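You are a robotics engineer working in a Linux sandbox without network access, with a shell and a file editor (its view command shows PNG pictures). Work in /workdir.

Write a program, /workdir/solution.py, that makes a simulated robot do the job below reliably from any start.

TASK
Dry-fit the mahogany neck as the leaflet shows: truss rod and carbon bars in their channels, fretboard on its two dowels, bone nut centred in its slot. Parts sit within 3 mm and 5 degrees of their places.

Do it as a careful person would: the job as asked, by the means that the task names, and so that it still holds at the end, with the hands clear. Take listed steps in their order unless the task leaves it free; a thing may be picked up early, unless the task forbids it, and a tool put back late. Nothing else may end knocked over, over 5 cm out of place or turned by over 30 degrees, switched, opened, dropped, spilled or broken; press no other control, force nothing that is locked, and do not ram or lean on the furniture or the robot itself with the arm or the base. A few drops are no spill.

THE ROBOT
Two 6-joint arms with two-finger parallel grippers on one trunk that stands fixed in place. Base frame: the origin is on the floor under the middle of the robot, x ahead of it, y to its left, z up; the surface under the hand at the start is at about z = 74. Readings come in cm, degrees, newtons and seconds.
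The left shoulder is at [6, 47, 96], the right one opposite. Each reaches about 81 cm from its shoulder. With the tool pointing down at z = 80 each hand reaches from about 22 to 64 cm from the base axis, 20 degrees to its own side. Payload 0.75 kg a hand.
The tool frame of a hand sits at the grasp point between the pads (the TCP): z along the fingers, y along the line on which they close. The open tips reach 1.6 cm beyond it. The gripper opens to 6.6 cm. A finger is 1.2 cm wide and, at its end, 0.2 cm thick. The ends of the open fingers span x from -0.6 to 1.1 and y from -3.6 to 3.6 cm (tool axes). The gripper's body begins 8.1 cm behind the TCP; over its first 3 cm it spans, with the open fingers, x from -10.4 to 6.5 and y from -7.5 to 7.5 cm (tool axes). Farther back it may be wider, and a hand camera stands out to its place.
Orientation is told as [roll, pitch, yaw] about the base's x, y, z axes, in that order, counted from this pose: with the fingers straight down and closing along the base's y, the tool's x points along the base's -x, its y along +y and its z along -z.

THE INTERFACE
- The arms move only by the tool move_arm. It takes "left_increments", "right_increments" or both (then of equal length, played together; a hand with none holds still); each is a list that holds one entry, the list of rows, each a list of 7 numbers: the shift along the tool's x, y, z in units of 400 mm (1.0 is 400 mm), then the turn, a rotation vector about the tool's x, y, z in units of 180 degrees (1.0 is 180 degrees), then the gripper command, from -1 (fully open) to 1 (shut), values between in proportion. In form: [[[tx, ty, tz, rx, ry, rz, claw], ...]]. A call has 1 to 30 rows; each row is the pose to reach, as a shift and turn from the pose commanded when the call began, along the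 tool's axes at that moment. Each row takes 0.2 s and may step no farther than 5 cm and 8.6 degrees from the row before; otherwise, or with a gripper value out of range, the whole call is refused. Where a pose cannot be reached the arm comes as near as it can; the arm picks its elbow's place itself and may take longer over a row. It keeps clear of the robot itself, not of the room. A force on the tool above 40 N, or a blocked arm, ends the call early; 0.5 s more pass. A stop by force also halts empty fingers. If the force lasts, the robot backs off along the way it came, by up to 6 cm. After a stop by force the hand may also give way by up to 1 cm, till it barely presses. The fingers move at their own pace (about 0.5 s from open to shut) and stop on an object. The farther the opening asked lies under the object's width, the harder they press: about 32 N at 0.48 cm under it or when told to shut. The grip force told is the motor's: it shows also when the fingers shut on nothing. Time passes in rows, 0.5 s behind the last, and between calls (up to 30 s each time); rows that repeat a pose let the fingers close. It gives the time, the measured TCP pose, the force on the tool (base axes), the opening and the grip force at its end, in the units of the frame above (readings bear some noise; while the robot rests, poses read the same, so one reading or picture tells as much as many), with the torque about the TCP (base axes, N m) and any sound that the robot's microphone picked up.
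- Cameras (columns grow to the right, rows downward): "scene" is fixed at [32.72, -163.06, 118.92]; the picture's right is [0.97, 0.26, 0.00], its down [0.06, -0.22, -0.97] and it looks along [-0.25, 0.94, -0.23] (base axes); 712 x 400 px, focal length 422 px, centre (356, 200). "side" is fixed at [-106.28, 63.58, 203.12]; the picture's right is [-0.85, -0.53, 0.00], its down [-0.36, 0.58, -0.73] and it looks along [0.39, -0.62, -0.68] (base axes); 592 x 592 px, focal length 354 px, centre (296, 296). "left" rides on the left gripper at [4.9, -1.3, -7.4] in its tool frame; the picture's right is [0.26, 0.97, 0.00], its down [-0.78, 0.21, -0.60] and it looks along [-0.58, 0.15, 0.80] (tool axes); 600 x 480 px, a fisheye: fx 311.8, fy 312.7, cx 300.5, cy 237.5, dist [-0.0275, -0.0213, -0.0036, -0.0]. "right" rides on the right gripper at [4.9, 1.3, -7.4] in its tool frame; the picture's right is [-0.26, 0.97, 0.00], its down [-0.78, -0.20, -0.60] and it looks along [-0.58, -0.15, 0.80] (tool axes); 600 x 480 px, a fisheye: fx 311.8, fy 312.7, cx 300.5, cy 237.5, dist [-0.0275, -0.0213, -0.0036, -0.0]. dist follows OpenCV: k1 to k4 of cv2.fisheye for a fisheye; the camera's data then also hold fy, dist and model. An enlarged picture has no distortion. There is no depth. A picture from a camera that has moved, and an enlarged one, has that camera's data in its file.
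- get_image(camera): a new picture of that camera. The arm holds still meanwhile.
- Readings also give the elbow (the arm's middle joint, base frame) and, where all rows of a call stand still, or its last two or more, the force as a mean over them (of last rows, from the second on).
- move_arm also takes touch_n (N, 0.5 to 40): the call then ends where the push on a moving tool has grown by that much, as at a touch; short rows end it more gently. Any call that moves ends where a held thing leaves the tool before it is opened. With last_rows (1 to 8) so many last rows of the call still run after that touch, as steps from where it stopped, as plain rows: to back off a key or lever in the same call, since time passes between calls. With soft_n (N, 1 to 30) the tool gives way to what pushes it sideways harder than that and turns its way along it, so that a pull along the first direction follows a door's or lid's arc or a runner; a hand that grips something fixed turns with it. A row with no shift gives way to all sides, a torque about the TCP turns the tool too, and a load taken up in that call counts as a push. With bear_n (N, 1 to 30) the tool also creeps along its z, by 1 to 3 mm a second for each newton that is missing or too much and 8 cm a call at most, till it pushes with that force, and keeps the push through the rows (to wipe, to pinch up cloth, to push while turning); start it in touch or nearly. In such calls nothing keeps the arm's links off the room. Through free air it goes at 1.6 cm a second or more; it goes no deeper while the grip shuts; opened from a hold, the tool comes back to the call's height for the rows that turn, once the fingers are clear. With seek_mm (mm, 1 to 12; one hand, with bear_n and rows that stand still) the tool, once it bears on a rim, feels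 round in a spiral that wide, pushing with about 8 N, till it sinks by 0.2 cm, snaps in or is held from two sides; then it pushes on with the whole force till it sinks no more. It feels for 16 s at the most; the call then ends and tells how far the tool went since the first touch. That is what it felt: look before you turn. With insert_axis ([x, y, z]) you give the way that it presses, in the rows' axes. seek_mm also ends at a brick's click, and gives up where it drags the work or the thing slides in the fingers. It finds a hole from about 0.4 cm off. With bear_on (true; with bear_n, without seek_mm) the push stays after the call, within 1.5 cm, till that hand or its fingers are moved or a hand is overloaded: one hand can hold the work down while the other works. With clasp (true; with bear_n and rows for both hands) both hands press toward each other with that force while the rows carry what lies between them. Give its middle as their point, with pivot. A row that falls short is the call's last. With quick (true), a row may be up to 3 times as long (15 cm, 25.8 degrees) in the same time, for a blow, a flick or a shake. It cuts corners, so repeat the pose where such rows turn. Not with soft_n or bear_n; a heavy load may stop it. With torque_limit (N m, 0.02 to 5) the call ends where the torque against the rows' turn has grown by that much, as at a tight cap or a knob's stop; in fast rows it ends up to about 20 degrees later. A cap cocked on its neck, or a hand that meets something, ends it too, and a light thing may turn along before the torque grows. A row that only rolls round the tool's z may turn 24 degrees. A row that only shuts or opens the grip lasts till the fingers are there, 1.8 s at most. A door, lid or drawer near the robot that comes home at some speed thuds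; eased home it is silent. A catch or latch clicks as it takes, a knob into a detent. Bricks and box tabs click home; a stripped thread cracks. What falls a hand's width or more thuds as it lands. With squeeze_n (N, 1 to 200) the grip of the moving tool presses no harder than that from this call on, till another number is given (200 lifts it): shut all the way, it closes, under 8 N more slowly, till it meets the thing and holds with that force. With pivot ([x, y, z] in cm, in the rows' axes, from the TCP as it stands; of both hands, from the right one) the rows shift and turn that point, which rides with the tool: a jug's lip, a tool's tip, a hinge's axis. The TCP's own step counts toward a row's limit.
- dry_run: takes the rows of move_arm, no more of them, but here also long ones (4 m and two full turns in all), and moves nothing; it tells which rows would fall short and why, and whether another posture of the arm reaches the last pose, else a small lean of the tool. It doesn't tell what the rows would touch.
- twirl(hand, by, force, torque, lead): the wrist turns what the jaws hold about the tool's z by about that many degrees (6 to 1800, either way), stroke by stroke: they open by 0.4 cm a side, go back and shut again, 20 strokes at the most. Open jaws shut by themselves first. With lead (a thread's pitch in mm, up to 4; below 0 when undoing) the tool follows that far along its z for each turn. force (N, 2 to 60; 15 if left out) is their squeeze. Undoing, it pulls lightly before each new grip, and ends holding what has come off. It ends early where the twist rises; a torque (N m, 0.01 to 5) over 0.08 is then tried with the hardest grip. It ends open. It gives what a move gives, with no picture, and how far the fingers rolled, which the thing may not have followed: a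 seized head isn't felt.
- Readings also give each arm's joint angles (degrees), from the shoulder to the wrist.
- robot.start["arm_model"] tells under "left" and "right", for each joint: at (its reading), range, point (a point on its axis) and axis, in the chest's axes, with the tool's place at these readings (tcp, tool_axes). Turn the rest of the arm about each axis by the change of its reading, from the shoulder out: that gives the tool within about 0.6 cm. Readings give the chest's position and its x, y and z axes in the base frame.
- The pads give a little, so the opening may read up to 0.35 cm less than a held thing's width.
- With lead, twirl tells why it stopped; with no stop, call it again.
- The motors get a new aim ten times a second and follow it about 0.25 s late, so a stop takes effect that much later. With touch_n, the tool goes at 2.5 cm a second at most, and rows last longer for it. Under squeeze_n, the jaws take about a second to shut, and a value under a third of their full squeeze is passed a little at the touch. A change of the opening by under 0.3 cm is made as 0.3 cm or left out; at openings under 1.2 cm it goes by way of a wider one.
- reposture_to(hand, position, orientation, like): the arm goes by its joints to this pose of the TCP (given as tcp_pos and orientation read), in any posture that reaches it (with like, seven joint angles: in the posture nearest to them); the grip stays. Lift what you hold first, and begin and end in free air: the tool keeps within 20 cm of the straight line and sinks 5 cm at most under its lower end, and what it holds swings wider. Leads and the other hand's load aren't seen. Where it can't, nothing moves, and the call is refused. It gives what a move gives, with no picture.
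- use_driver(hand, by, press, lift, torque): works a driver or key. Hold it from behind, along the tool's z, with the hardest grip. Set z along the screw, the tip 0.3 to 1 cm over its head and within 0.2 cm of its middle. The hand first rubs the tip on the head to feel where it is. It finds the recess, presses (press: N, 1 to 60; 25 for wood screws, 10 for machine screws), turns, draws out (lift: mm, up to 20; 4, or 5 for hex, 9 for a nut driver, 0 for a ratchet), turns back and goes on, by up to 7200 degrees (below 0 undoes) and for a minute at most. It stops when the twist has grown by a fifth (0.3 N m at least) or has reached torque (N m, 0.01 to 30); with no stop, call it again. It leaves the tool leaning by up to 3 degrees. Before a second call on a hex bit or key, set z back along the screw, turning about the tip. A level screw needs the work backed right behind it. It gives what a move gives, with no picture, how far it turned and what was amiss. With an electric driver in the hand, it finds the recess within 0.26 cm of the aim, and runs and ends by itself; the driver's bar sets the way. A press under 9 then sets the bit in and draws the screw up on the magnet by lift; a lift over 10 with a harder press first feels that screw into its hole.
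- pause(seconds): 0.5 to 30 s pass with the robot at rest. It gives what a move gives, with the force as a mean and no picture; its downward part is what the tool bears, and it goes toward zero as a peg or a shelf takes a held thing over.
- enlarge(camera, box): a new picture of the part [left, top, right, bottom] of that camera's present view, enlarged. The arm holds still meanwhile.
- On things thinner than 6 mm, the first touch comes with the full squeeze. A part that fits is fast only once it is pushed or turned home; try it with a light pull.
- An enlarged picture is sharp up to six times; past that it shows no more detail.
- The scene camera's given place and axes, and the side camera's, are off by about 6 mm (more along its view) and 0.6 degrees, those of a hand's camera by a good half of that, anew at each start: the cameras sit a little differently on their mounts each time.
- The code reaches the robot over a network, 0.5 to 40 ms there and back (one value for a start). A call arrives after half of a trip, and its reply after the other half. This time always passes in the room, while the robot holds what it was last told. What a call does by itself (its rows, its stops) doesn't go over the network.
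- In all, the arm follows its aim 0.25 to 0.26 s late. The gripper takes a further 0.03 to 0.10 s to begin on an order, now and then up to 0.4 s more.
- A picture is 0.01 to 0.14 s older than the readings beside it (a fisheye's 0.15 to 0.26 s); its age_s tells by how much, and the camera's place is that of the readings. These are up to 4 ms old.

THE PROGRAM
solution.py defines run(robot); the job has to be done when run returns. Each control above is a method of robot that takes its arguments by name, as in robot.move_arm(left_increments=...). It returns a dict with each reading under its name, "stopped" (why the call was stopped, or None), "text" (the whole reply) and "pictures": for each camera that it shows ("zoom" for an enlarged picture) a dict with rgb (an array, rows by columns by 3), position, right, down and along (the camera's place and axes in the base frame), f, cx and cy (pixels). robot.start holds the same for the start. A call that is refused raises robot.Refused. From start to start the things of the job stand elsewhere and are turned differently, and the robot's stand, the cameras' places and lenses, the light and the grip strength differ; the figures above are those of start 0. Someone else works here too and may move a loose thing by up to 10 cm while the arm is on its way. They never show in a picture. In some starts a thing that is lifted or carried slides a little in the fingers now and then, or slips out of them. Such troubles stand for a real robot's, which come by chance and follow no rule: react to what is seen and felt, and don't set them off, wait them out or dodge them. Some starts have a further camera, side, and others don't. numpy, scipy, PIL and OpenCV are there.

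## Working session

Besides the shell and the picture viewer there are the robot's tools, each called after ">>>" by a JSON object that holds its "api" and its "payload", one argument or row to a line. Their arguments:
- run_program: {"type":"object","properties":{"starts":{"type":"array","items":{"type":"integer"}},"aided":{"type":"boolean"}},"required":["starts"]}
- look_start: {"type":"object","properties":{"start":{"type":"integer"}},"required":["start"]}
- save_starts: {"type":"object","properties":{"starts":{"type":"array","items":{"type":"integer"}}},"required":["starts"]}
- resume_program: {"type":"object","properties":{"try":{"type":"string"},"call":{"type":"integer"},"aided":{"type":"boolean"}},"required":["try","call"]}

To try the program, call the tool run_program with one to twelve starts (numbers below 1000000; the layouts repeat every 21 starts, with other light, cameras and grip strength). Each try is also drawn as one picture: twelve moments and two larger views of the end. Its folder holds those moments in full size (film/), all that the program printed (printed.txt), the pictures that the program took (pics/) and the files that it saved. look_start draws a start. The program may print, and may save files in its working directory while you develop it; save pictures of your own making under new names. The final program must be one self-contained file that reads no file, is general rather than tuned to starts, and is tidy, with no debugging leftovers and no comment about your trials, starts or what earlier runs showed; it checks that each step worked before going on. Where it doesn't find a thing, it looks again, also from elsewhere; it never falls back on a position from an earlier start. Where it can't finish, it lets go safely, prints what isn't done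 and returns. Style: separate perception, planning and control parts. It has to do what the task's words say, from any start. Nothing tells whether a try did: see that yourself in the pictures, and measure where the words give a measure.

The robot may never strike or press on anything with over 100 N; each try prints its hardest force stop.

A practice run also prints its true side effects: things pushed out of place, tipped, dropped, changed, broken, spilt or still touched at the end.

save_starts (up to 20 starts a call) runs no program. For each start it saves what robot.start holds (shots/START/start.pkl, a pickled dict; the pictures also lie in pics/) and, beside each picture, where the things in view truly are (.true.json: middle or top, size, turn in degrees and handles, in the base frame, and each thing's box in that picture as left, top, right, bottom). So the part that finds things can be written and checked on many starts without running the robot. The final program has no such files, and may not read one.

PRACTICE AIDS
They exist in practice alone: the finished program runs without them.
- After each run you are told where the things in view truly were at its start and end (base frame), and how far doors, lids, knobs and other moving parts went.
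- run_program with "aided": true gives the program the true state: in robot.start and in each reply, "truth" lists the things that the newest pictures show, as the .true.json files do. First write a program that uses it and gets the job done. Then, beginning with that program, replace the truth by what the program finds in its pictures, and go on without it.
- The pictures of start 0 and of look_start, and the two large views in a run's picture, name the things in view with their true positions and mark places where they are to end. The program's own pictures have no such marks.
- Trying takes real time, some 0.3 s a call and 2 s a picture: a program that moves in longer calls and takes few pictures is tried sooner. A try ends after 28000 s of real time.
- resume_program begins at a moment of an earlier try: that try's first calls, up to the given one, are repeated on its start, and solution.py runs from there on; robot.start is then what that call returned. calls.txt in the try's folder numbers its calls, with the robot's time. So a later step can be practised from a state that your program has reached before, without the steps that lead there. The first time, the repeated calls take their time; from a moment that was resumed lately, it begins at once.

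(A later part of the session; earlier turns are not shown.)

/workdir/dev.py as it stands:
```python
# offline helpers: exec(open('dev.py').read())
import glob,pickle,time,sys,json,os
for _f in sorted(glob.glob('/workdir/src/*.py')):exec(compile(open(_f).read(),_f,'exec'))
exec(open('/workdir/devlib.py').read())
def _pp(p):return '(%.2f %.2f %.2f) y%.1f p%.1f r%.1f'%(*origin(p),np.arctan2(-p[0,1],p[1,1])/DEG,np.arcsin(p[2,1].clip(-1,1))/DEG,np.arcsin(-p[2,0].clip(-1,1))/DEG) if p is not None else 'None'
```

```bash
cd /workdir && sed -n 1,250p src/80_job.py
```

```text
# ======================================================================================================
# The job: takes each part to its seat, and checks every step
# ======================================================================================================
class Fitter(Workshop):
    """Fits the parts in the leaflet's order. It keeps count of what it moves to get at them, so that nothing strays far."""
    PATIENCE = 12

    def __init__(self, robot):
        super().__init__(robot)
        self.rakes, self.shoves, self.pulled = 0, 0, 0.0

    def pick(self, part, transfer):
        """Takes a part and lifts it clear."""
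        hand, kind, grasp = transfer.hand, part.kind, shifted(transfer.grasp["tool"], part.lift * Z)
        part.place, part.width, part.stubborn = transfer.start, transfer.grasp["width"], False
        up = way_out(part.place @ grasp)
        self.go(hand, shifted(part.place @ grasp, 3.5 * up))
        hand.busy = True
        hand.grip(roomy_width(part.place @ grasp, part.width, self.solids(part)))
        marks = point(grasp, TIP) + np.outer((0, 0.2, -0.2), kind.shape.axis * kind.shape.size)
        slack = [(0.06, 0.06, 0.04), (0.1, 0.2, 0.1), (0.1, 0.2, 0.1)]
        self.measure(hand, part, marks, slack, kind.doubt, origin(part.place), to_grip=True)
        tool = part.place @ grasp
        if finger_room(tool, part.width, self.solids(part)) < -0.1:
            raise Trouble(f"there is no room to grip the {kind.name}")
        tips = np.array([(x, side * hand.opening / 2, TIP_Z) for x in TIP_X for side in (-1, 1)])
        above = 0.9 + part.width * abs(tool[2, 1])
        hand.glide(shifted(tool, above * up))
        hand.settle(tips, carry(tool, tips) + above * up, np.full(tips.shape, 0.1), up)
        hand.nudge(np.outer(np.linspace(0, -above, 5)[1:], up))
        hand.settle(tips, carry(tool, tips), np.tile((0.08, 0.08, 0.05), (4, 1)), up, first=0)
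        slip = twist_between(inverse(grasp), inverse(hand.tool) @ part.place, TIP) * (1, 0, 1, 0, 1, 0)
        hand.grip(0)
        hold = twisted(inverse(grasp), slip, TIP)
        hand.held, part.hold, part.home = part, flush_hold(hold, kind.shape) if any(kind.cants) else hold, part.place
        self.note("gripped", hand, part)
        self.check_grip(hand)
        hand.rise(2.5 + part.overhang, up)
        self.check_grip(hand)

    def check_grip(self, hand):
        """Makes sure that the hand has its part. One that has twisted over between the pads is put down on the spot."""
        part = hand.held
        if not part or hand.opening < max(0.6 * part.width - 0.1, part.width - 1):
            if part and hand.opening > 0.2:
                hand.push(12, 8)
                self.release(hand)
            hand.held = None
            raise Trouble(f"the {hand.side} hand has lost its part")

    def measure_held(self, hand, marks):
        self.check_grip(hand)
        part, turned = hand.held, np.kron(np.eye(2), hand.tool[:3, :3])
        part.place = hand.tool @ part.hold
        doubt = turned @ np.diag(part.kind.looseness ** 2) @ turned.T
        self.measure(hand, part, marks, part.kind.slack, doubt, point(hand.tool, TIP))

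    def release(self, hand):
        part, hand.held = hand.held, None
        part.place = hand.tool @ part.hold
        hand.grip(open_width(part.width))
        hand.rise(3.5, way_out(hand.tool))

    def marks(self, hand, kind, goal):
        """A kind's marks; of a long one, the first is at the end that the other hand sees best."""
        marks = np.array(kind.marks, float)
        if kind.long and point(goal, marks[0])[1] * self.end_of(hand) > point(goal, marks[1])[1] * self.end_of(hand):
            marks[:2] = marks[1::-1]
        return marks

    def offsets(self, part, goal, marks):
        offsets = carry(part.place, marks) - carry(goal, marks)
        self.note("offsets", part, offsets)
        return offsets

    def hover(self, hand, place, marks, height, scale):
        """Settles the held part so far above a place."""
        part = hand.held
        hand.settle(carry(part.hold, marks), carry(place, marks) + height * Z, scale * np.array(part.kind.slack))

    def line_up(self, hand, place, marks):
        """Brings the held part close above a place, till the pictures agree that it is there."""
        part = hand.held
        height = 0.35 if part.kind.long else 0.7
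        for _ in range(3):
            hand.glide(shifted(place, (height + 0.35) * Z) @ inverse(part.hold))
            self.hover(hand, place, marks, height, 3)
            expected = part.hold
            self.measure_held(hand, marks)
            if norm(carry(part.hold, marks) - carry(expected, marks)).max() < (0.45 if part.kind.long else 0.25):
                return

    def set_down(self, hand, place):
        """Lays the held part on a free place."""
        part = hand.held
        marks = self.marks(hand, part.kind, place)
        place = canted(hand, place, point(place, marks[0]))
        self.go(hand, shifted(place, (2 + part.overhang) * Z) @ inverse(part.hold))
        with suppress(Trouble):
            self.measure_held(hand, marks)
        self.check_grip(hand)
        hand.glide(shifted(place, 0.9 * Z) @ inverse(part.hold))
        self.hover(hand, place, marks, 0.5, 3)
        hand.nudge(np.outer(np.arange(1, 8) * 0.1, -Z))
        self.release(hand)

    def room_to_sink(self, hand, goal):
        """How far the held part can go down to its goal before the fingers touch something."""
        part = hand.held
        grip = point(inverse(part.hold), TIP)
        drop = max(0, point(part.place, grip)[2] - point(goal, grip)[2])
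        return drop - min(drop, release_height(shifted(hand.tool, -drop * Z), part.width, self.solids(part), drop))

    def rock_in(self, hand, goal, marks, onward):
        """Rocks a rod or bar down if it has found its groove; tells whether it will drop into place when it is let go."""
        part, kind = hand.held, hand.held.kind
        self.measure_held(hand, marks)
        offsets = self.offsets(part, goal, marks)
        for _ in range(2 if offsets[0, 2] < kind.seat - 0.15 and abs(offsets[0] @ kind.across) < 0.25 else 0):
            slide = onward * (0.22 - offsets[0] @ onward)
            depth = self.room_to_sink(hand, goal) + 0.25
            hand.nudge(np.vstack([np.linspace(0, slide, 5)[1:], slide + wiggle(kind.across, depth)]))
            self.measure_held(hand, marks)
            offsets = self.offsets(part, goal, marks)
            if np.all(offsets[:, 2] < (0.65 * kind.seat, kind.seat + 0.75)) and abs(offsets[:, :2]).max() < 0.25:
                return True
        return False

    def push_in(self, hand, goal, marks):
        """Pushes a small part down from above its seat, and tells whether it is well in. For a dowel, that is felt."""
        part, kind = hand.held, hand.held.kind
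        if kind.backoff:
            hand.slide(kind.backoff * kind.onward)
        part.place = hand.tool @ part.hold
        foot = point(part.place, (0, 0, marks[0, 2]))
        above = origin(part.place)[2] - origin(goal)[2] - kind.seat
        depth = self.room_to_sink(hand, goal)
        if kind is NUT_KIND:
            depth = max(depth, above + 0.12) + 0.1
        inside = hand.sink(foot, depth, kind.across, 0.3, kind.firmness, above + 0.2) - above
        self.note("inside", round(inside, 2))
        if kind is DOWEL_KIND:
            return inside > 0.45
        for _ in range(3 if inside > 0.04 else 0):
            self.measure_held(hand, marks)
            offsets = self.offsets(part, goal, marks)
            height = offsets[:2, 2].mean()
            if height > kind.seat - 0.08 or abs(offsets[:2, 1]).max() > (0.15 if height > 0.17 else 0.3):
                return False
            if abs(offsets[0, 0]) < 0.12:
                return True
            hand.slide(-offsets[0, 0] * X)
        return False

    def thread_on(self, hand, goal, marks):
        """Steers the fretboard down once one of its holes is on a dowel; tells whether both have got there."""
        part, kind = hand.held, hand.held.kind
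        for last in (False, False, False, True):
            self.measure_held(hand, marks)
            offsets = self.offsets(part, goal, marks)[:2]
            threaded = (offsets[:, 2] < kind.seat - 0.15) & (norm(offsets[:, :2]) < 0.25)
            if threaded.all() and offsets[:, 2].max() < kind.seat / 2:
                return True
            if last or not threaded.any():
                return False
            slide = -X * offsets[~threaded, 0].sum() / 2
            depth = self.room_to_sink(hand, goal) + 0.1
            hand.nudge(np.vstack([np.linspace(0, slide, 3)[1:], slide + wiggle(kind.across, depth)]))

    def seat(self, hand, goal):
        """Offers the held part to its seat, one end first if it is long, till it is so far in that it can be let go."""
        part = hand.held
        kind, marks = part.kind, self.marks(hand, part.kind, goal)
        onward = unit(point(goal, marks[0]) - point(goal, marks[1])) if kind.onward is None else kind.onward
        self.go(hand, shifted(entry_pose(hand, goal, marks, onward), 1.5 * Z) @ inverse(part.hold))
        self.measure_held(hand, marks)
        entry = entry_pose(hand, goal, marks, onward)
        if not kind.long:
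            lowest = shifted(entry, kind.backoff * onward - kind.seat * Z) @ inverse(part.hold)
            room = kind.seat - release_height(lowest, part.width, self.solids(part), 1)
            self.note("room", round(room, 2))
            if room < 0.02:
                part.lift = min(0.2, part.lift + 0.1)
                raise Trouble(f"the {kind.name} is gripped too low")
        drift = np.zeros(3)
        for attempt in range(7):
            self.line_up(hand, entry, marks)
            if kind.long:
                aside, shifts = feeling(kind.across, attempt)
                self.hover(hand, shifted(entry, aside - drift), marks, 0.15, 1)
                self.offsets(Part(kind, hand.tool @ part.hold), entry, marks)
                hand.nudge(shifts)
                done = self.thread_on(hand, goal, marks) if kind is BOARD_KIND else self.rock_in(hand, goal, marks, onward)
            else:
                self.hover(hand, shifted(entry, scatter(kind.across, attempt)), marks, 0.2, 1)
                self.offsets(Part(kind, hand.tool @ part.hold), entry, marks)
                done = self.push_in(hand, goal, marks)
            if done:
                return self.release(hand)
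            if kind is BOARD_KIND:
                drift = np.clip(drift + 0.5 * self.offsets(part, goal, marks)[0] * (1, 1, 0), -0.25, 0.25)
            hand.nudge(wiggle(kind.across, -1.0, 0.15)[1::2])
            hand.rise(kind.seat)
        for dowel in (other for other in self.parts if kind is BOARD_KIND and other.kind is DOWEL_KIND):
            dowel.goal = None
        raise Trouble(f"the {kind.name} does not go in")

    def poise(self, hand, tool, opening):
        """Brings a hand's fingertips exactly to a tool pose."""
        self.go(hand, shifted(tool, 3.2 * Z))
        hand.grip(opening)
        self.look(hand)
        tips = np.array([(x, 0, TIP_Z) for x in TIP_X])
        hand.glide(shifted(tool, 0.8 * Z))
        hand.settle(tips, carry(tool, tips), np.tile((0.06, 0.06, 0.12), (2, 1)))

    def rake(self, edge, way, distance):
        """Sets shut fingertips down behind a point of a thing's upper edge, and draws it along; returns the hand."""
        tools = fingertip_poses([edge - gap * way - 0.45 * Z for gap in (0.7, 1.0, 1.3)], range(0, 360, 15))
        small = [solid.grown(0.2) for part in self.parts if not part.kind.long and part.place is not None
                 for solid in part.shape.solids_at(part.place)]
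        hand, tool = plan_touch(self.hands, tools, 0, self.solids() + small, 0.12, (distance + 0.5) * way)
        self.poise(hand, tool, 0)
        hand.glide(shifted(tool, (free_travel(tool, 0, way, self.solids()) + distance) * way), 0.4, free=False)
        hand.glide(shifted(hand.tool, 0.4 * (Z - way)), free=False)
        hand.rise(3.5)
        hand.grip(FULL_OPENING)
        return hand

    def rake_board(self, board, swing, distance):
        """Swings the fretboard on its rest by its far edge; returns the hand, or None if none can reach."""
        for y in np.sign(board[:3, 1] @ swing.along) * np.array([10, 16, 22]):
            edge = point(board, (-board_half_width(y) * np.sign(board[:3, 0] @ swing.way), y, 0.3))
            with suppress(OutOfReach):
                return self.rake(edge, swing.way, distance * (BOARD_SPAN + abs(y)) / (2 * BOARD_SPAN))
        return None

    def pull(self, swing, distance):
        """Takes the fretboard's rest by the end of a cross bar, and swings it; returns the hand."""
        hand, tool = swing.plan_pull(self.hands, self.solids(), distance)
        self.poise(hand, tool, swing.OPENING)
        inward = min(1.0, free_travel(tool, swing.OPENING, -swing.way, self.solids()))
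        hand.glide(shifted(tool, -inward * swing.way), 0.3, free=False)
        hand.grip(0)
        hand.glide(swing(hand.tool, distance), 0.4, free=False)
        hand.grip(swing.OPENING)
        hand.rise(4, -hand.tool[:3, 2])
        return hand

    def draw_nearer(self, part):
```

```bash
cd /workdir && sed -n 251,500p src/80_job.py
```

```text
        """Swings one end of the fretboard toward the robot, on its rest or with it, if that helps; tells whether it does."""
        rest, hand, start = self.stands[BOARD_REST], self.nearer_hand(origin(part.place)), part.place
        swing, solids = Swing(rest, point(hand.calibration.mounting(), hand.linkage.shoulder)), self.solids(part, BOARD_REST)
        offsets = (carry(start, np.outer((-BOARD_SPAN, BOARD_SPAN), Y)) - origin(rest)) @ swing.way
        if abs(start[2, 3] - BOARD_REST.size[2] - 0.3) > 0.3 or abs(offsets).max() > 4.5:
            return False
        board, bars = carry(start, BOARD.wires), carry(shifted(rest, 0.7 * swing.way), BOARD_REST.wires)
        raking = swing.room(board, 3.8 - offsets.clip(0).sum(), solids)
        pulling = swing.room(np.vstack([board, bars]), (7.5 - self.pulled) * (offsets[0] < 0.4), solids)
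        pulling = swing.longest_pull(self.hands, self.solids(), pulling)
        options = [(0.0, 0.0, 0.0), *((0.3 + 0.3 * self.rakes, share * raking, 0.0) for share in (1, 0.7)),
                   *((0.8, share * pulling, share * pulling) for share in (1, 0.8))]
        costs = [effort + fetching_cost(self.hands, part.kind, swing(start, distance), solids + BOARD_REST.solids_at(swing(rest, pulled)))
                 for effort, distance, pulled in options]
        _, distance, pulled = options[np.argmin(costs)] if np.isfinite(min(costs)) else options[3 if pulling else 1]
        if distance < 0.5:
            return False
        hand = self.pull(swing, distance) if pulled else self.rake_board(start, swing, distance)
        if not hand:
            return False
        self.rakes, self.pulled = self.rakes + (not pulled), self.pulled + pulled
        self.stands[BOARD_REST] = swing(rest, pulled)
        part.place, *others = (swing(start, share * distance) for share in (1, 0.8, 0.6, 0.4, 0.2, 0))
        self.measure(hand, part, np.array(part.kind.marks), part.kind.slack, spread(0.5, 1.5), origin(part.place), others)
        if pulled:
            rest = part.place @ inverse(start) @ rest
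            self.stands[BOARD_REST] = pose(origin(rest) * (1, 1, 0), levelled(rest))
        return True

    def heave(self, part):
        """Lifts the fretboard by its heel, while the other end may trail, and works it onto the neck; tells whether it can."""
        x, y, _ = origin(part.place)
        place = pose((0, y + 1, NECK_TOP + 0.75), turn(-22 * DEG * np.sign(x), Z))
        transfer = plan_transfer(self.hands, BOARD_BY_ITS_HEEL, part.place, place, self.solids(part), 0)
        self.note("plan", part, transfer)
        if not transfer.hand or abs(x) < 5:
            return False
        hand = transfer.hand
        self.pick(part, transfer)
        for aside, above in ((4.5, 3.8), (4.5, 0), (0, 0)):
            hand.glide(shifted(place, (aside * np.sign(x), 0, above)) @ inverse(part.hold), 0.6, free=False)
        self.release(hand)
        hand.busy = False
        self.take_stock()
        return True

    def shove_block(self, part):
        """Shoves the dowel block away from a small part that is close beside it; tells whether it does."""
        block, body = self.stands.get(BLOCK), part.shape.solids_at(part.place)
        if block is None or self.shoves > 1 or clearance(carry(block, BLOCK.wires), body) > 1.3:
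            return False
        sides = np.vstack([block[:3, :2].T, -block[:3, :2].T])
        way = sides[(sides @ (origin(block) - origin(part.place))).argmax()]
        middle = origin(block) - way * BLOCK.size[0] / 2 + Z * BLOCK.size[2] / 2
        edges = [middle + offset * np.cross(Z, way) for offset in signed(1, 2, 3)]
        edge = min(edges, key=lambda edge: norm(edge - middle) + 9 * (clearance(edge - 0.6 * way, body) < 0.7))
        if clearance(carry(shifted(block, 2.2 * way), BLOCK.wires), self.solids(BLOCK, part)) < 0.2:
            return False
        self.shoves += 1
        self.rake(edge + 0.12 * Z, way, 2.0)
        self.take_stock()
        return True

    def press(self, part, mark, depth, slide):
        """Presses a part down above one of its marks by some depth, and slides it."""
        spot = point(part.place, (*(0.9 * mark[:2]), 0)) + Z * part.shape.size[2] / 2
        tools = fingertip_poses([spot + 0.25 * Z], range(0, 360, 15))
        if part.kind.long and slide.any():
            tools = tools[(abs(tools[:, 2, 0]) > 0.3) | (abs(tools[:, 1, 0]) > 0.9)]
        hand, tool = plan_touch(self.hands, tools, 0, self.solids(part))
        self.poise(hand, tool, 0)
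        touch = point(hand.tool @ inverse(tool), spot + 0.25 * Z)
        hand.sink(touch, touch[2] - spot[2] + depth + 0.05, part.kind.across, 0.08, part.kind.firmness)
        if slide.any():
            hand.nudge(np.outer(np.arange(1, 8 if part.kind.long else 3) * 0.15, -Z))
            hand.slide(slide)
        hand.rise(3.5)
        hand.grip(2)
        return hand

    def straighten(self, nut):
        """Pushes a nut that leans, or stands beside its slot, back against the fretboard's end; returns the hand."""
        face = carry(nut.place, nut.shape.corners)[:, 1].max()
        return self.rake(np.array([origin(nut.place)[0], face, NECK_TOP + 0.85]), -Y, face - NUT_SLOT[1] + 0.2)

    def confirm(self, hand, part, goal):
        """Looks whether a part that was let go sits at its goal; presses it home if it stands proud or has slid."""
        kind, along = part.kind, goal[:3, 1] * (part.kind is not DOWEL_KIND)
        for extra in (0, 0.1, 0.2, 0.3, None):
            if kind is BAR_KIND and lies_flush(self.side_views(part, goal), goal, 0.2):
                part.place = part.goal = goal
                return
            marks, last, part.place = self.marks(hand, kind, goal), part.place, goal
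            hand.busy = True
            self.measure(hand, part, marks, kind.slack, kind.doubt, origin(goal), [last, *toppled(goal) * (kind is DOWEL_KIND)])
            hand.busy = False
            offsets = self.offsets(part, goal, marks)
            heights, slid = offsets[:, 2], offsets.mean(axis=0) @ along
            astray = abs(offsets - slid * along)[:, :2].max()
            if heights.min() < -0.3 or astray > (0.9 if kind is NUT_KIND else 0.45) or abs(slid) > 1.5 + kind.play:
                break
            askew = kind is NUT_KIND and nut_is_askew(offsets)
            if heights.max() < 0.18 and np.all(abs(offsets[:, :2]) < kind.tolerance) and not askew:
                part.goal = goal
                return
            if extra is None:
                break
            if askew:
                hand = self.straighten(part)
            else:
                slide = -slid * along * (abs(slid) > 0.15)
                hand = self.press(part, marks[heights[:2].argmax()], max(0, heights[:2].max()) + extra, slide)
        raise Trouble(f"the {kind.name} is not seated")

    def stand_by(self, part):
        """Brings the hand that is nearer to a part to where it sees it."""
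        hand = self.nearer_hand(origin(part.place))
        self.view_from(hand, origin(part.place), np.array([-10, 0, 20]))
        return hand

    def free_goals(self, kind):
        taken = [origin(part.goal) for part in self.parts if part.kind is kind and part.goal is not None]
        return [goal for goal in kind.goals if all(norm(origin(goal) - spot) > 0.5 for spot in taken)]

    def plan(self, part, start, goal, seat=None, limit=25.0):
        seat = part.kind.seat if seat is None else seat
        return plan_transfer(self.hands, part.kind, start, goal, self.solids(part), seat, limit)

    def can_take_out(self, part, goal):
        """A dowel is never taken out of its seat again: when it sticks, the neck comes up with it."""
        return part.kind is not DOWEL_KIND and self.plan(part, part.place, goal).hand is not None

    def places_for(self, part, attitude=UPRIGHT):
        """Free places for a part. On the rod's rest it keeps away from small parts that stand higher than that."""
        small = [solid for other in self.parts if not other.kind.long and other.place is not None
                 for solid in other.shape.solids_at(other.place) if solid.corners[:, 2].max() > ROD_REST.size[2] - 0.1]
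        solids = self.solids(part) + [solid.grown(0.8) for solid in small if part.kind.long]
        return resting_places(part, self.stands.get(ROD_REST), solids, attitude)

    def relay(self, part, goals, limit=25.0, attitude=UPRIGHT):
        """Moves a part to a place from which a goal costs less than the limit; tells whether there was one."""
        for place in self.places_for(part, attitude):
            if any(self.plan(part, place, goal, limit=limit).hand for goal in goals):
                transfer = self.plan(part, part.place, place, seat=0)
                if transfer.hand:
                    self.note("plan", part, transfer)
                    self.pick(part, transfer)
                    self.set_down(transfer.hand, transfer.goal)
                    part.place, transfer.hand.busy = place, False
                    return True
        return False

    def make_easier(self, part, goals, cost):
        """Does something that makes it easier to fetch a part; tells whether there was anything."""
        if part.kind is BOARD_KIND and self.draw_nearer(part):
            return True
        if self.relay(part, goals, min(25, cost - 1.5)):
            return True
        if part.fallen and np.isinf(cost) and self.relay(part, self.places_for(part)[:8], attitude=part.shape.stances[1][0]):
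            return True
        if part.kind is BOARD_KIND and np.isinf(cost):
            return self.heave(part)
        return not part.kind.long and self.shove_block(part)

    def advance(self, kind):
        """Seats one part of a kind, or makes that easier: by clearing it of small parts, or by moving it."""
        self.note("state")
        loose = [part for part in self.parts if part.goal is None and part.place is not None]
        goals = self.free_goals(kind)
        for part, goal in itertools.product((part for part in loose if part.kind is kind), goals):
            goal = part.nearest(goal)
            if part.engages(goal) and not (part.stubborn and self.can_take_out(part, goal)):
                part.stubborn = True
                return self.confirm(self.stand_by(part), part, goal)
        options = [(self.plan(part, part.place, goal), part) for part in loose if part.kind is kind for goal in goals]
        if not options:
            raise Trouble(f"the {kind.name} was not found")
        transfer, part = min(options, key=lambda option: option[0].cost)
        for small in (small for small in loose if kind.long and not small.kind.long):
            if clearance(carry(small.place, small.shape.wires), part.shape.solids_at(part.place)) < 0.3:
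                if self.relay(small, small.kind.goals):
                    return
        if transfer.cost > kind.ease and self.make_easier(part, goals, transfer.cost):
            return
        self.note("plan", part, transfer)
        if not transfer.hand:
            raise Trouble(f"the {kind.name} is out of reach")
        self.pick(part, transfer)
        self.seat(transfer.hand, transfer.goal)
        self.confirm(transfer.hand, part, transfer.goal)

    def fit_all(self, kind):
        for _ in range(10):
            if not self.free_goals(kind):
                return
            self.advance(kind)
        raise Trouble(f"the {kind.name} does not get nearer to its seat")

    def put_back(self, hand):
        """Frees a hand: its part goes back to where it was, or to a free place."""
        part = hand.held
        solids = self.solids(part)
        free = self.places_for(part)
        places = (easiest_pose(hand, place, solids) for place in ((part.home, *free) if part.kind.long else (*free, part.home)))
        with suppress(Trouble):
            hand.rest()
            self.check_grip(hand)
            for place in itertools.islice((place for place in places if place is not None), 5):
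                with suppress(Trouble):
                    hand.rise(1.5)
                    return self.set_down(hand, place)
                self.check_grip(hand)
            hand.push(12, 8)
            self.release(hand)

    def let_go(self):
        """Puts down what the hands hold, and takes them away."""
        for hand in self.hands:
            if hand.held:
                self.put_back(hand)
            hand.held, hand.busy = None, False
        for hand in self.hands:
            with suppress(Trouble):
                self.park(hand)

    def work(self):
        """Does the job, and takes stock anew after each setback; returns the kinds that are left undone."""
        for _ in range(self.PATIENCE):
            try:
                self.take_stock()
                for kind in KINDS:
                    self.fit_all(kind)
                break
            except Trouble as trouble:
                print(f"Setback: {trouble}.")
            finally:
                self.let_go()
        return [kind for kind in KINDS if self.free_goals(kind)]


def run(robot):
    undone = Fitter(robot).work()
    print("Not fitted: " + ", ".join(kind.name for kind in undone) + "." if undone else "All parts are seated.")
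```

```bash
cd /workdir && cat src/40_calibration.py && cat sub.py && cat exp/drops.py exp/drops.txt
```

```text
# ======================================================================================================
# Calibration: the arms' kinematics, and how the true pose of a hand follows from its readings
# ======================================================================================================
JOINTS = [0, 1, 3, 4, 5, 6]


class Linkage:
    """The ideal kinematics of an arm with a spherical wrist, in the base frame."""

    def __init__(self, model, chest):
        points, axes = np.array(model["point"])[JOINTS] + chest, np.array(model["axis"])[JOINTS]
        tool = frame(np.array(model["tcp"]) + chest, *model["tool_axes"])
        self.shoulder, self.crank = points[1], 0.0
        self.upper, self.fore, self.hand = norm(np.diff([*points[[1, 2, 4]], origin(tool)], axis=0))
        q = self.inverse(tool)
        self.signs = np.sign(dot(self.chain(q)[2], axes))
        self.crank = q[1] - self.signs[1] * model["at"][1] * DEG

    def chain(self, q):
        """The tool's pose, and a point on and the direction of each joint's axis."""
        swing = turn(q[..., 0], Z)
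        forearm = swing @ turn(q[..., 1] + q[..., 2], Y)
        rolled = forearm @ turn(q[..., 3], Z)
        tool = rolled @ turn(q[..., 4], Y) @ turn(q[..., 5], Z)
        elbow = self.shoulder + self.upper * (swing @ turn(q[..., 1] + self.crank, Y))[..., 2]
        wrist = elbow + self.fore * forearm[..., 2]
        points = np.broadcast_arrays(self.shoulder, self.shoulder, elbow, wrist, wrist, wrist)
        axes = swing[..., 2], swing[..., 1], swing[..., 1], forearm[..., 2], rolled[..., 1], tool[..., 2]
        return pose(wrist + self.hand * tool[..., 2], tool), np.stack(points, axis=-2), np.stack(axes, axis=-2)

    def forward(self, q):
        return self.chain(q)[0]

    def jacobian(self, q):
        tool, points, axes = self.chain(q)
        return np.hstack([np.cross(axes, origin(tool) - points), axes]).T

    def inverse(self, tool):
        """Joint angles with the elbow up and the wrist bent down; a pose too far away gets a straight elbow."""
        way = origin(tool) - self.hand * tool[..., :3, 2] - self.shoulder
        swing = np.arctan2(way[..., 1], way[..., 0])
        cosine = (dot(way, way) - self.upper ** 2 - self.fore ** 2) / (2 * self.upper * self.fore)
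        bend = np.arccos(np.clip(cosine, -1, 1))
        lean = np.arctan2(norm(way[..., :2]), way[..., 2])
        lean = lean - np.arctan2(self.fore * np.sin(bend), self.upper + self.fore * cosine.clip(-1, 1))
        rest = turn(-lean - bend, Y) @ turn(-swing, Z) @ tool[..., :3, :3]
        wrist = (np.arctan2(rest[..., 1, 2], rest[..., 0, 2]), np.arccos(rest[..., 2, 2].clip(-1, 1)),
                 np.arctan2(rest[..., 2, 1], -rest[..., 2, 0]))
        return np.stack([swing, lean - self.crank, bend + self.crank, *wrist], axis=-1)


class Calibration:
    """Maps joint readings to the true tool pose in the neck frame, and learns from every look at the neck.

    The model has a base pose, joint offsets, sag under gravity and a tool offset. What it leaves over is
    interpolated between looks from similar postures. Old looks count less, since the neck may get nudged.
    """
    PRIOR = np.r_[spread((8, 8, 0.7), (0.4, 0.4, 8)), spread(2.5 * DEG, 2.5), np.array([0.4, 0.4, 2, 2]) * DEG / 40,
                  spread(0.08, 0.15)]
    LOCAL = np.diag(spread(0.05, 0.1) ** 2)
    NOISE = np.diag(spread(0.012, 0.03) ** 2)
    AGEING = np.diag(spread(0.012, 0.02) ** 2)

    def __init__(self, linkage, base):
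        self.linkage, self.base = linkage, base
        self.values, self.covariance = np.zeros(len(self.PRIOR)), np.diag(self.PRIOR ** 2)
        self.postures, self.tools, self.errors, self.weights = np.zeros((0, 6)), [], [], np.zeros((0, 6))

    def mounting(self, values=None):
        values = self.values if values is None else values
        return twisted(self.base, values[:6], point(self.base, self.linkage.shoulder))

    def slack(self, q, values):
        tool, points, axes = self.linkage.chain(q)
        arms = np.cross(axes, point(tool, (0, 0, -10))[..., None, :] - points)[..., 2]
        return values[6:12] - arms * np.r_[0, values[12:16], 0]

    def modelled(self, q, values):
        tool = self.linkage.forward(q + self.slack(q, values))
        return self.mounting(values) @ tool @ twisted(np.eye(4), values[16:], np.zeros(3))

    def kinship(self, q):
        apart = (q[..., None, :] - self.postures) / (np.array([20, 20, 25, 35, 35, 60]) * DEG)
        return np.exp(-0.5 * dot(apart, apart))

    def tool(self, q):
        tool = self.modelled(q, self.values)
        return twisted(tool, self.kinship(q) @ self.weights @ self.LOCAL, origin(tool))

    def joints(self, tool, rounds=4):
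        """The readings at which the tool truly has these poses."""
        back = inverse(self.mounting())
        wanted = self.linkage.inverse(back @ tool)
        q = wanted - self.values[6:12]
        for _ in range(rounds):
            q = q + (wanted - self.linkage.inverse(back @ self.tool(q)) + np.pi) % (2 * np.pi) - np.pi
        return q

    def slopes(self, q):
        tool = self.modelled(q, self.values)
        return np.stack([twist_between(tool, self.modelled(q, self.values + step), origin(tool)) / step.sum()
                         for step in np.diag(self.PRIOR * 1e-3)], axis=-1)

    def doubt(self, q):
        """The covariance of the tool's pose, for twists about the TCP."""
        slopes = self.slopes(q)
        return slopes @ self.covariance @ slopes.T + 2 * self.LOCAL

    def learn(self, q, tool, covariance):
        self.postures = np.vstack([self.postures, q])
        self.tools.append(tool)
        self.errors = [error + self.AGEING for error in self.errors] + [covariance + self.NOISE]
        if len(self.tools) > 50:
            spare = np.triu(self.kinship(self.postures), 1).sum(axis=1).argmax()
            self.postures = np.delete(self.postures, spare, axis=0)
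            del self.tools[spare], self.errors[spare]
        trust = np.linalg.inv(np.kron(self.kinship(self.postures), self.LOCAL) + block_diag(*self.errors))
        for last in (False, False, False, True):
            modelled = self.modelled(self.postures, self.values)
            misses = twist_between(modelled, np.array(self.tools), origin(modelled)).ravel()
            if last:
                self.weights = (trust @ misses).reshape(-1, 6)
                return
            slopes = self.slopes(self.postures).reshape(len(misses), -1)
            self.covariance = np.linalg.inv(slopes.T @ trust @ slopes + np.diag(self.PRIOR ** -2))
            self.values = self.values + self.covariance @ (slopes.T @ trust @ misses - self.values / self.PRIOR ** 2)
import glob
def F(k):return glob.glob(f'/workdir/src/{k}*')[0] if k[0].isdigit() else '/workdir/'+k
def sub(k,a,b,n=1):
    f=F(k);s=open(f).read();assert a in s,(f,a);open(f,'w').write(s.replace(a,b,n))
def cut(k,a,b,new):
    "replace from marker a up to (not including) marker b; b=None -> end"
    f=F(k);s=open(f).read();i=s.index(a);j=len(s) if b is None else s.index(b,i+1);open(f,'w').write(s[:i]+new+s[j:])
def add(k,new):open(F(k),'a').write(new)
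# dev: let go of the rod / board on the way, to practise the recovery
_ST=int(os.getcwd().split('start')[-1])
_PLAN=json_plan=eval(open('/workdir/exp/drops.txt').read()).get(_ST,([],[]))
_Q={ROD_KIND:list(_PLAN[0]),BOARD_KIND:list(_PLAN[1])};_CNT=[0]
_send0=Hand.send
def _send(self,commands,claws=None,**limit):
    p=self.held
    if not p:
        if not self.partner.held:_CNT[0]=0
        return _send0(self,commands,claws,**limit)
    _CNT[0]+=1;q=_Q.get(p.kind)
    if q and claws is None and not limit and q[0][0]==_CNT[0]:
        _,share=q.pop(0);C=np.array(commands)
        if _CNT[0]==2:
            c=origin(C@p.hold)[:,:2];d=norm(c-c[0]);k=max(0,int(np.argmax(d>=share*d[-1]))-1)
        else:k=int(share*len(C))
        C=np.concatenate([C,[C[-1]]*4])[:k+4];o=float(np.clip(1-2*(p.width+.8)/FULL_OPENING,-1,1))
        _send0(self,list(C),[1.]*k+[o]*4);_say('DROP',p.kind.name,_CNT[0],share,'tip',_l(point(self.tool,TIP)))
        _send0(self,list(shifted(self.command,np.outer([.5,1,1.5,2],Z))),[o]*4);self.grip(0);self.stopped=True
        raise Trouble('the held thing left the tool (injected)')
    return _send0(self,commands,claws,**limit)
Hand.send=_send
_seat0=Fitter.seat
def _seat(self,hand,goal):
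    q=_Q.get(hand.held.kind)
    if q and q[0][0]=='short':goal=shifted(goal,-q.pop(0)[1]*Y)
    return _seat0(self,hand,goal)
Fitter.seat=_seat
Fitter.PATIENCE=9
{154:([('short',.6)],[]),
175:([(4,.9)],[]),
148:([('short',1.5)],[(2,.5),(4,.9)]),
131:([(3,.5)],[(2,.25),(2,.6)]),
128:([(2,.5)],[(2,.7)]),
129:([(2,.85)],[(2,.4),(3,.5)]),
126:([(2,.7)],[(2,.6)]),
132:([(2,1.),(4,.3)],[(2,.45)]),
134:([('short',3.)],[(2,.7)]),
135:([(2,.93)],[(2,.3),(2,.8)]),
139:([(4,.4),(3,.2)],[(2,1.),(4,.3)]),
143:([(2,.3)],[(2,.85)])}
```

```bash
cd /workdir && cat hooks.py && cat exp/idb.py && cat exp/roll.py | head -30 && cat mock.py
```

```text
import sys,pickle,time,os,traceback
sys.stdout=open('out.txt','w',buffering=1)
np.set_printoptions(precision=2,suppress=True,linewidth=200)
cv2.setNumThreads(1)
try:
    import ctypes
        for _n in('scipy_openblas_set_num_threads64_','scipy_openblas_set_num_threads','openblas_set_num_threads'):
            if hasattr(ctypes.CDLL(_l),_n):getattr(ctypes.CDLL(_l),_n)(1)
except Exception as _e:print(_e)
T0=time.time();os.makedirs('dbg',exist_ok=True);NOTE=[0]
def _l(v,n=2):return '['+' '.join('%g'%(round(x,n)+0) for x in np.ravel(v))+']'
def _tw(t):return _l(t[:3])+_l(t[3:]/DEG,1)
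def _pp(p):return '(%.2f %.2f %.2f) y%.1f p%.1f r%.1f'%(*origin(p),np.arctan2(-p[0,1],p[1,1])/DEG,np.arcsin(p[2,1].clip(-1,1))/DEG,np.arcsin(-p[2,0].clip(-1,1))/DEG) if p is not None else 'None'
def _vd(v):return vars(v)|dict(screens=[(s.corners,s.planes) for s in v.screens],fingers=[f.corners for f in v.fingers])
def _say(*a):
    if LAND[0]:print();LAND[0]=0
    print(f'[{NOTE[0]:3d} c{CALLS[0]} {time.time()-T0:.0f}s]',*a)
def _note(self,kind,*a):
    if kind=='land':
        k,m=a
        if k==0:print('      land',end='')
        print(' %.0f'%(abs(m[:,:2]).max()*100)+'/%.0f'%(m[np.abs(m[:,2]).argmax(),2]*100),end='');LAND[0]=1;return
    if kind=='sank':print('   sank %.0fN%s'%(a[0],_l(a[1])),end='');LAND[0]=1;return
    if kind=='state':
        pickle.dump(dict(hands=[{k:v for k,v in vars(h).items() if k not in('robot','partner','linkage','calibration','held')}|dict(cal={k:v for k,v in vars(h.calibration).items() if k!='linkage'}) for h in self.hands],parts=[(p.place,p.goal) for p in self.parts],leaflet=self.leaflet.corners,stands=[self.stands.get(s) for s in(BLOCK,ROD_REST,BOARD_REST)],surveys=self.surveys),open(f'dbg/state_{CALLS[0]}.pkl','wb'));return
    if kind=='noway':
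        h,G=a;_say('NOWAY',h.side,'q',(h.q/DEG).round(),'other',(h.partner.q/DEG).round(),[(h.calibration.joints(g)/DEG).round().tolist() for g in G[:2]],origin(G[0]) if G else '');return
    if LAND[0]:print();LAND[0]=0
    NOTE[0]+=1
    if kind in('look','first'):
        hand,views,fit=a[:3];t=tw(twist_between(np.eye(4),fit.place,origin(hand.tool)))
        _say(f'  {kind} {hand.side} n{len(views)} sup {fit.support:.2f}/{fit.count} x {fit.cross_support:.2f}/{fit.cross_count} d',t,np.round(a[3:],2),'eye',views[0].eye.round(0))
    elif kind in('measure','inspect'):
        hand,views,fit,p=a;k=p if kind=='inspect' else p.kind
        d=_tw(twist_between(p.place,fit.place,origin(p.place))) if kind=='measure' else ''
        _say(f'{kind} {k.name} sup {fit.support:.2f}/{fit.count} x {fit.cross_support:.2f}/{fit.cross_count}',_pp(fit.place),'d',d,'w %.2f'%hand.opening,_true(k,fit.place))
        pickle.dump(dict(views=[_vd(v) for v in views],place=fit.place,kind=k.name,guess=getattr(p,'place',None)),open(f'dbg/{NOTE[0]:03d}.pkl','wb'))
    elif kind=='side':
        V,g=a;o=[]
        for ys in (np.arange(-17,-8.,.5),np.arange(17,8.,-.5)):o+=['%.1f/%.1f'%(black_share(V,carry(g,[(0,y,.3) for y in ys]))[0],black_share(V,carry(g,[(x,y,.5) for y in ys for x in(-.18,.18)]))[1])]
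        _say('OFFSETS side',*o,_true(BAR_KIND,g));pickle.dump(dict(views=[_vd(v) for v in V],place=g,kind=BAR_KIND.name,guess=None),open(f'dbg/{NOTE[0]:03d}.pkl','wb'))
    elif kind=='mount':_say('mount',_tw(a[0]),a[1:])
    elif kind=='found':_say('found',a[0].kind.name,_pp(a[0].place))
    elif kind=='candidate':_say('  cand',a[0].name,'%.2f q%.2f/%d'%(a[1],a[2].quality,a[2].count),_pp(a[2].place))
    elif kind=='plan':
        p,t=a
        if not t.hand:return _say('plan',p.kind.name,'NONE')
        g=t.grasp['tool'];J=t.hand.calibration.joints
        _say('plan',p.kind.name,t.hand.side,'cost %.1f'%t.cost,'tip',_l(point(g,TIP)),'z',_l(g[:3,2]),'y',_l(g[:3,1]),'q',_l(J(t.start@g)/DEG,0),_l(J(t.goal@g)/DEG,0),'to',_pp(t.goal).split(' p')[0])
    elif kind=='gripped':_say('gripped %.2f %.0fN'%(a[0].opening,a[0].squeeze))
    elif kind=='sunk':
        h,p,g,stop=a;_say('sunk stop %.2f'%stop,'by readings',(carry(h.tool@p.hold,p.kind.marks)-carry(g,p.kind.marks)).round(2).tolist())
    elif kind=='offsets':
        p,o=a;_say('OFFSETS' if p.hold is not None else 'hover',*map(_l,o))
    elif kind=='halt':_say('HALT',a[0].side,(a[1]['stopped'] or '')[11:95],a[1][a[0].side+'_ft_force'],[k for k in a[1] if 'reach' in k],'tip',_l(point(a[0].tool,TIP)))
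    else:_say(kind,*a)
LAND=[0];CALLS=[0]
Workshop.note=_note;Hand.note=_note;Fitter.PATIENCE=6
class _Robot:
    def __init__(s,r):s._r=r;s.start=r.start;s.Refused=r.Refused
    def __getattr__(s,n):
        CALLS[0]+=1;f=getattr(s._r,n)
        def g(**k):
            r=f(**k);t=r.get('truth')
            if t and r.get('pictures'):_truth(t)
            return r
        return g
TR={};NECK0=[]
def _truth(t):
    t=t['things'] if isinstance(t,dict) else t
    for nm in('truss rod','carbon bar','black dowel','dotted fretboard','top nut','mahogany neck'):
        L=[e for e in t if e['name'].endswith(nm)]
        if L:TR[nm]=(CALLS[0],L)
    if not NECK0 and 'mahogany neck' in TR:NECK0.append(TR['mahogany neck'][1][0])
def _true(k,place):
    L=[v for n,v in TR.items() if n.endswith(k.name)]
    if not L or 'mahogany neck' not in TR:return ''
    n=TR['mahogany neck'][1][0];c=np.array(n['centre']);R=turn(-(n['yaw']+90)*DEG,Z)
    P=[(R@(e['centre']-c)+(0,0,c[2]-74),e) for e in L[0][1]];p,e=min(P,key=lambda x:norm(x[0]-origin(place)))
    m=c-NECK0[0]['centre']
    return 'T%s y%d t%d'%(_l(p,1),e['yaw']-n['yaw'],e['tilt'])+(' old' if CALLS[0]-L[0][0]>3 else '')+(' NECK%s %d'%(_l(m,1),n['yaw']-NECK0[0]['yaw']) if abs(m).max()>.15 or n['yaw']!=NECK0[0]['yaw'] else '')
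_run=run
_init=Workshop.__init__;_stock0=Workshop.take_stock
def _resume(path):
    "dev: continue from a pickled state (file runs/RUN/dbg/state_CALL.pkl)"
    S=pickle.load(open(path,'rb'));CALLS[0]=int(path.split('_')[-1][:-4])
    def init(self,robot):
        robot.start=pickle.load(open(os.path.dirname(path)+'/start.pkl','rb'));_init(self,robot)
        for h,d in zip(self.hands,S['hands']):vars(h.calibration).update(d.pop('cal'));vars(h).update(d)
        for p,(a,b) in zip(self.parts,S['parts']):p.place,p.goal=a,b
        self.leaflet=Solid(S['leaflet']);self.stands={s:p for s,p in zip((BLOCK,ROD_REST,BOARD_REST),S['stands']) if p is not None};self.surveys=S['surveys']
    def stock(self):Workshop.take_stock=_stock0
    Workshop.__init__=init;Workshop.take_stock=stock
def run(robot):
    robot=_Robot(robot)
    if robot.start.get('truth'):_truth(robot.start['truth'])
    if 'arm_model' not in robot.start or CALLS[0] or os.path.exists('/workdir/resume.txt'):_resume(open('/workdir/resume.txt').read().strip())
    else:pickle.dump(robot.start,open('dbg/start.pkl','wb'))
    try:_run(robot)
    except Exception:print();print(traceback.format_exc())
    _say('END')
_survey0=Workshop.survey
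def _survey(self):
    V=_survey0(self)
    pickle.dump(dict(views=[_vd(v) for v in V],mounting=[h.calibration.mounting() for h in self.hands],parts=[(p.place,p.goal) for p in self.parts]),open(f'dbg/survey{self.surveys}.pkl','wb'))
    return V
Workshop.survey=_survey
exec(open('/workdir/exp/roll.py').read().split("if __name__")[0])
class W(Workshop):
    def __init__(s):
        s.parts=[Part(k) for k in KINDS for _ in k.goals];s.stands={};s.leaflet=leaflet_solid(np.array([(17,-35,0),(17,35,0)]))
    def solids(s,*wo):
        things=[(sh,p) for sh,p in((NECK,pose()),*s.stands.items()) if sh not in wo]+[(p.shape,p.place) for p in s.parts if p.place is not None and p not in wo]
        return [x for sh,p in things for x in sh.solids_at(p)]
    def note(s,k,*a):
        if k=='candidate':print('  cand %.2f q%.2f'%(a[1],a[2].quality),_pp(a[2].place))
for a in sys.argv[1:]:
    run,n=a.split(':');V,S=load_sv(run,int(n));w=W()
    for v in V:v.screens=NECK.solids[:3]
    c=Chart(V);t=time.time();print(a,_pp(w.identify(BOARD_KIND,c,V,None)),'%.0fs'%(time.time()-t))
exec(open('/workdir/dev.py').read())
def load_sv(run,n):
    S=pickle.load(open(f'/workdir/runs/{run}/dbg/survey{n}.pkl','rb'));V=[]
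    for e in S['views']:
        v=View(e['picture']);vars(v).update(e);v.fingers=[Solid(c) for c in e['fingers']];v.screens=[_solid(*s) for s in e['screens']];V.append(v)
    return V,S
if __name__=='__main__':
  g=pose((3.85,-7.17,3.45),turn(-14.7*DEG,Z)@turn(-1.6*DEG,X))
  sets=[load_sv('042_start110',n)[0] for n in(2,3)]
  for V in sets:
    for v in V:v.screens=[s.grown(-.13) for s in NECK.solids]
  sets=[near_views(V,BOARD,g) for V in sets]+[load_dbg('042_start110',311)[0]]
  for V in sets:
    for name,d,rolls in(('tight',spread(.3,1),(0,6,12,20)),('loose',spread(.3,(2,8,1)),(0,-12,12,24))):
        for r in rolls:
            t=time.time();f=fit_shape(V,BOARD,g@pose(rotation=turn(r*DEG,Y)),d,narrowing(.4));print(name,r,'q%.2f m%.0f'%(f.quality,f.merit),_pp(f.place),'%.1fs'%(time.time()-t))
    print()
# offline logic test: python3 mock.py START [exp file]   (ideal arms, truth instead of fits, no contact)
import sys,os,glob,pickle,json,time
ST=int(sys.argv[1]);D=f'/tmp/mock/x_start{ST}';os.makedirs(D,exist_ok=True);os.chdir(D)
for _f in sorted(glob.glob('/workdir/src/*.py')):exec(compile(open(_f).read(),_f,'exec'))
exec(open('/workdir/devlib.py').read())
exec(compile(open('/workdir/hooks.py').read().replace("sys.stdout=open('out.txt','w',buffering=1)","").replace('pickle.dump(','(lambda *a:0)('),'hooks.py','exec'))
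for _f in sys.argv[2:]:
    if _f.endswith('.py'):exec(compile(open('/workdir/'+_f).read(),_f,'exec'))
LAY=json.load(open('/workdir/exp/layouts.json'))[str(ST%21)]
NK=pose((*LAY['neck'],74));BACK=inverse(NK)
class Refused(Exception):pass
CAL={};_c=[a[4:] for a in sys.argv if a.startswith('cal=')]
def _cal(h):
    run=_c[0];f=sorted(glob.glob(f'/workdir/runs/{run}/dbg/state_*.pkl'),key=lambda f:int(f.split('_')[-1][:-4]))[-1]
    d=pickle.load(open(f,'rb'))['hands'][h.side=='left']['cal'];c=Calibration(h.linkage,BACK);vars(c).update(d)
    st=int(run.split('start')[1]);o=json.load(open('/workdir/exp/layouts.json'))[str(st%21)]['neck']
    c.base=shifted(c.base,(o[0]-LAY['neck'][0],o[1]-LAY['neck'][1],0));c.learn=lambda *a:None
    return c
class Robot:
    Refused=Refused
    def __init__(s):
        s.start=pickle.load(open(f'/workdir/shots/{ST%21}/start.pkl','rb'));s.calls=0;s.t=0;s.pics=0
        s.H={k:Hand(s,k) for k in('left','right')};s.cmd={k:h.command for k,h in s.H.items()};s.w={k:6.6 for k in s.H};s.held={}
        s.things=[[k,np.array(p)] for k in KINDS for p in LAY[k.name]]
    def tool(s,k):return CAL[k].tool(s.H[k].linkage.inverse(s.cmd[k])) if CAL else BACK@s.cmd[k]
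    def reply(s):
        r=dict(stopped=None)
        for k,h in s.H.items():
            q=h.linkage.inverse(s.cmd[k]);a=np.zeros(7);a[JOINTS]=q/DEG*h.linkage.signs;c=h.linkage.forward(q)
            r|={k+'_joint angles':a,k+'_tcp_pos':origin(c),k+'_orientation':Rotation.from_matrix(c[:3,:3]@np.diag([-1.,1,-1])).as_euler('xyz',degrees=True),k+'_grip_width':s.w[k],k+'_grasp_force':30.*(k in s.held),k+'_ft_force':[0,0,0]}
            if norm(origin(c)-origin(s.cmd[k]))>.3:r['out of reach']=1
        return r
    def move_arm(s,**kw):
        s.calls+=1
        for k in s.H:
            if k+'_increments' not in kw:continue
            rows=np.array(kw[k+'_increments'][0]);s.t+=len(rows)*.2+.5;r=rows[-1];assert len(rows)<=30
            s.cmd[k]=s.cmd[k]@pose(r[:3]*40,turn(1.,r[3:6]*np.pi));w=3.3*(1-r[6]);T=s.tool(k)
            if k in s.held:
                th,hold,wd=s.held[k];th[1]=T@hold
                for g in th[0].goals:
                    g=min((g@y for y in th[0].symmetries),key=lambda p:norm(twist_between(p,th[1],origin(p))*[1,1,1,3,3,3]))
                    o=carry(th[1],th[0].marks)-carry(g,th[0].marks)
                    if abs(o[:,:2]).max()<1 and o[:,2].min()<th[0].seat-.1:th[1]=shifted(g,Z*max(0,o[:,2].min()))
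                if w>wd:
                    del s.held[k]
                    for g in th[0].goals:
                        if norm(origin(g)-origin(th[1]))<1.5:th[1]=min((g@y for y in th[0].symmetries),key=lambda p:norm(twist_between(p,th[1],origin(p))))
            elif w<s.w[k]:
                for th in s.things:
                    pts=carry(inverse(th[1])@T,[(x,y,z) for x in np.linspace(*TIP_X,5) for y in np.arange(-3.3,3.3,.05) for z in(1.55,1.3,1.1,.9,.7,.5,.3,.1,-.1)])
                    ins=th[0].shape.solids[0].distance(pts)<0
                    if ins.any():
                        y=carry(inverse(T)@th[1],pts[ins])[:,1];wd=np.ptp(y)+.05
                        if wd>w and abs(y).max()<s.w[k]/2+.05:
                            th[1]=shifted(th[1],-T[:3,1]*(y.max()+y.min())/2);s.held[k]=th,inverse(T)@th[1],wd-.1
            s.w[k]=s.held[k][2] if k in s.held else w
        return s.reply()
    def reposture_to(s,hand,position,orientation,**kw):
        s.cmd[hand]=pose(position,Rotation.from_euler('xyz',orientation,degrees=True).as_matrix()@np.diag([-1.,1,-1]));return s.reply()
    def pic(s,k,zoom):
        s.pics+=1;c=s.cmd[k]@s.H[k].told_mount;p=dict(s.start['pictures'][k],position=origin(c),right=c[:3,0],down=c[:3,1],along=c[:3,2]);return p
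    def pause(s,seconds):return s.reply()
    def get_image(s,camera):return dict(pictures={camera:s.pic(camera,0)})
    def enlarge(s,camera,box):return dict(pictures=dict(zoom=s.pic(camera,1)))
Hand.PLAY=Hand.PLAY*0
_rk,_pl=Fitter.rake,Fitter.pull
def _board():return [t for t in R.things if t[0] is BOARD_KIND][0]
def _rake(s,edge,way,d):
    h=_rk(s,edge,way,d);print('RAKE %.1f'%d,h.side)
    if abs(edge[2]-2)<.1 and edge[0]>5:_board()[1]=Swing(s.stands[BOARD_REST],point(h.calibration.mounting(),h.linkage.shoulder))(_board()[1],d*28/24)
    else:LAY['block']=shifted(np.array(LAY['block']),way*d)
    return h
def _pull(s,sw,d):
    h=_pl(s,sw,d);print('PULL %.1f'%d,h.side);_board()[1]=sw(_board()[1],d);return h
Fitter.rake,Fitter.pull=_rake,_pull
R=Robot()
if _c:CAL.update({k:_cal(h) for k,h in R.H.items()});print({k:(c.values[6:12]/DEG).round(1) for k,c in CAL.items()})
def fit_shape(views,shape,guess,doubt,reaches,pivot=None):
    if shape in(NECK,BARE_NECK):return Fit(pose(),np.eye(6)*1e5,1,500,1,50)
    c=[p@y for k,p in R.things if k.shape is shape for y in k.symmetries]
    p=min(c,key=lambda p:norm(twist_between(guess,p,origin(guess))*[1,1,1,3,3,3]));ok=float(norm(origin(p)-origin(guess))<2.5)
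    return Fit(p if ok else guess,np.eye(6)*1e4,ok,300,ok,20)
def search_neck(view,guess,*a):return guess
def _stock(self,*a,**k):
    for h in self.hands:
        if not h.calibration.tools:
            h.bias*=0;h.calibration=Calibration(h.linkage,BACK);h.calibration.learn(h.q,BACK@h.linkage.forward(h.q),np.eye(6)*1e-6);h.calibration=CAL.get(h.side,h.calibration);self.park(h)
    self.leaflet=leaflet_solid(np.array(LAY['leaflet']))
    self.stands={BLOCK:np.array(LAY['block']),ROD_REST:np.array(LAY['rod rest']),BOARD_REST:np.array(LAY['board rest'])}
    for k in KINDS:
        free=[p for kk,p in R.things if kk is k and not any(q.goal is not None and norm(origin(q.goal)-origin(p))<.5 for q in self.parts)]
        for part,p in zip([q for q in self.parts if q.kind is k and q.goal is None],free):part.place=p
Workshop.take_stock=_stock
if 'quiet' in sys.argv:
    _n0=_note
    def _note(self,kind,*a):
        if kind not in('look','land','measure','offsets','sunk','gripped','found'):_n0(self,kind,*a)
    Workshop.note=_note;Hand.note=_note
if 'board' in sys.argv:
    for k in KINDS[:3]:
        for t,g in zip([t for t in R.things if t[0] is k],k.goals):t[1]=g
    _i0=Fitter.__init__
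    def _i(s,r):
        _i0(s,r)
        for k in KINDS[:3]:
            for p,g in zip([p for p in s.parts if p.kind is k],k.goals):p.goal=p.place=g
    Fitter.__init__=_i
_run(R)
print('MOCK',ST,'calls',R.calls,'pics',R.pics,'t %.0f'%R.t,'seated',[int(any(norm(origin(g)-origin(p))<.01 for g in k.goals)) for k,p in R.things])
```

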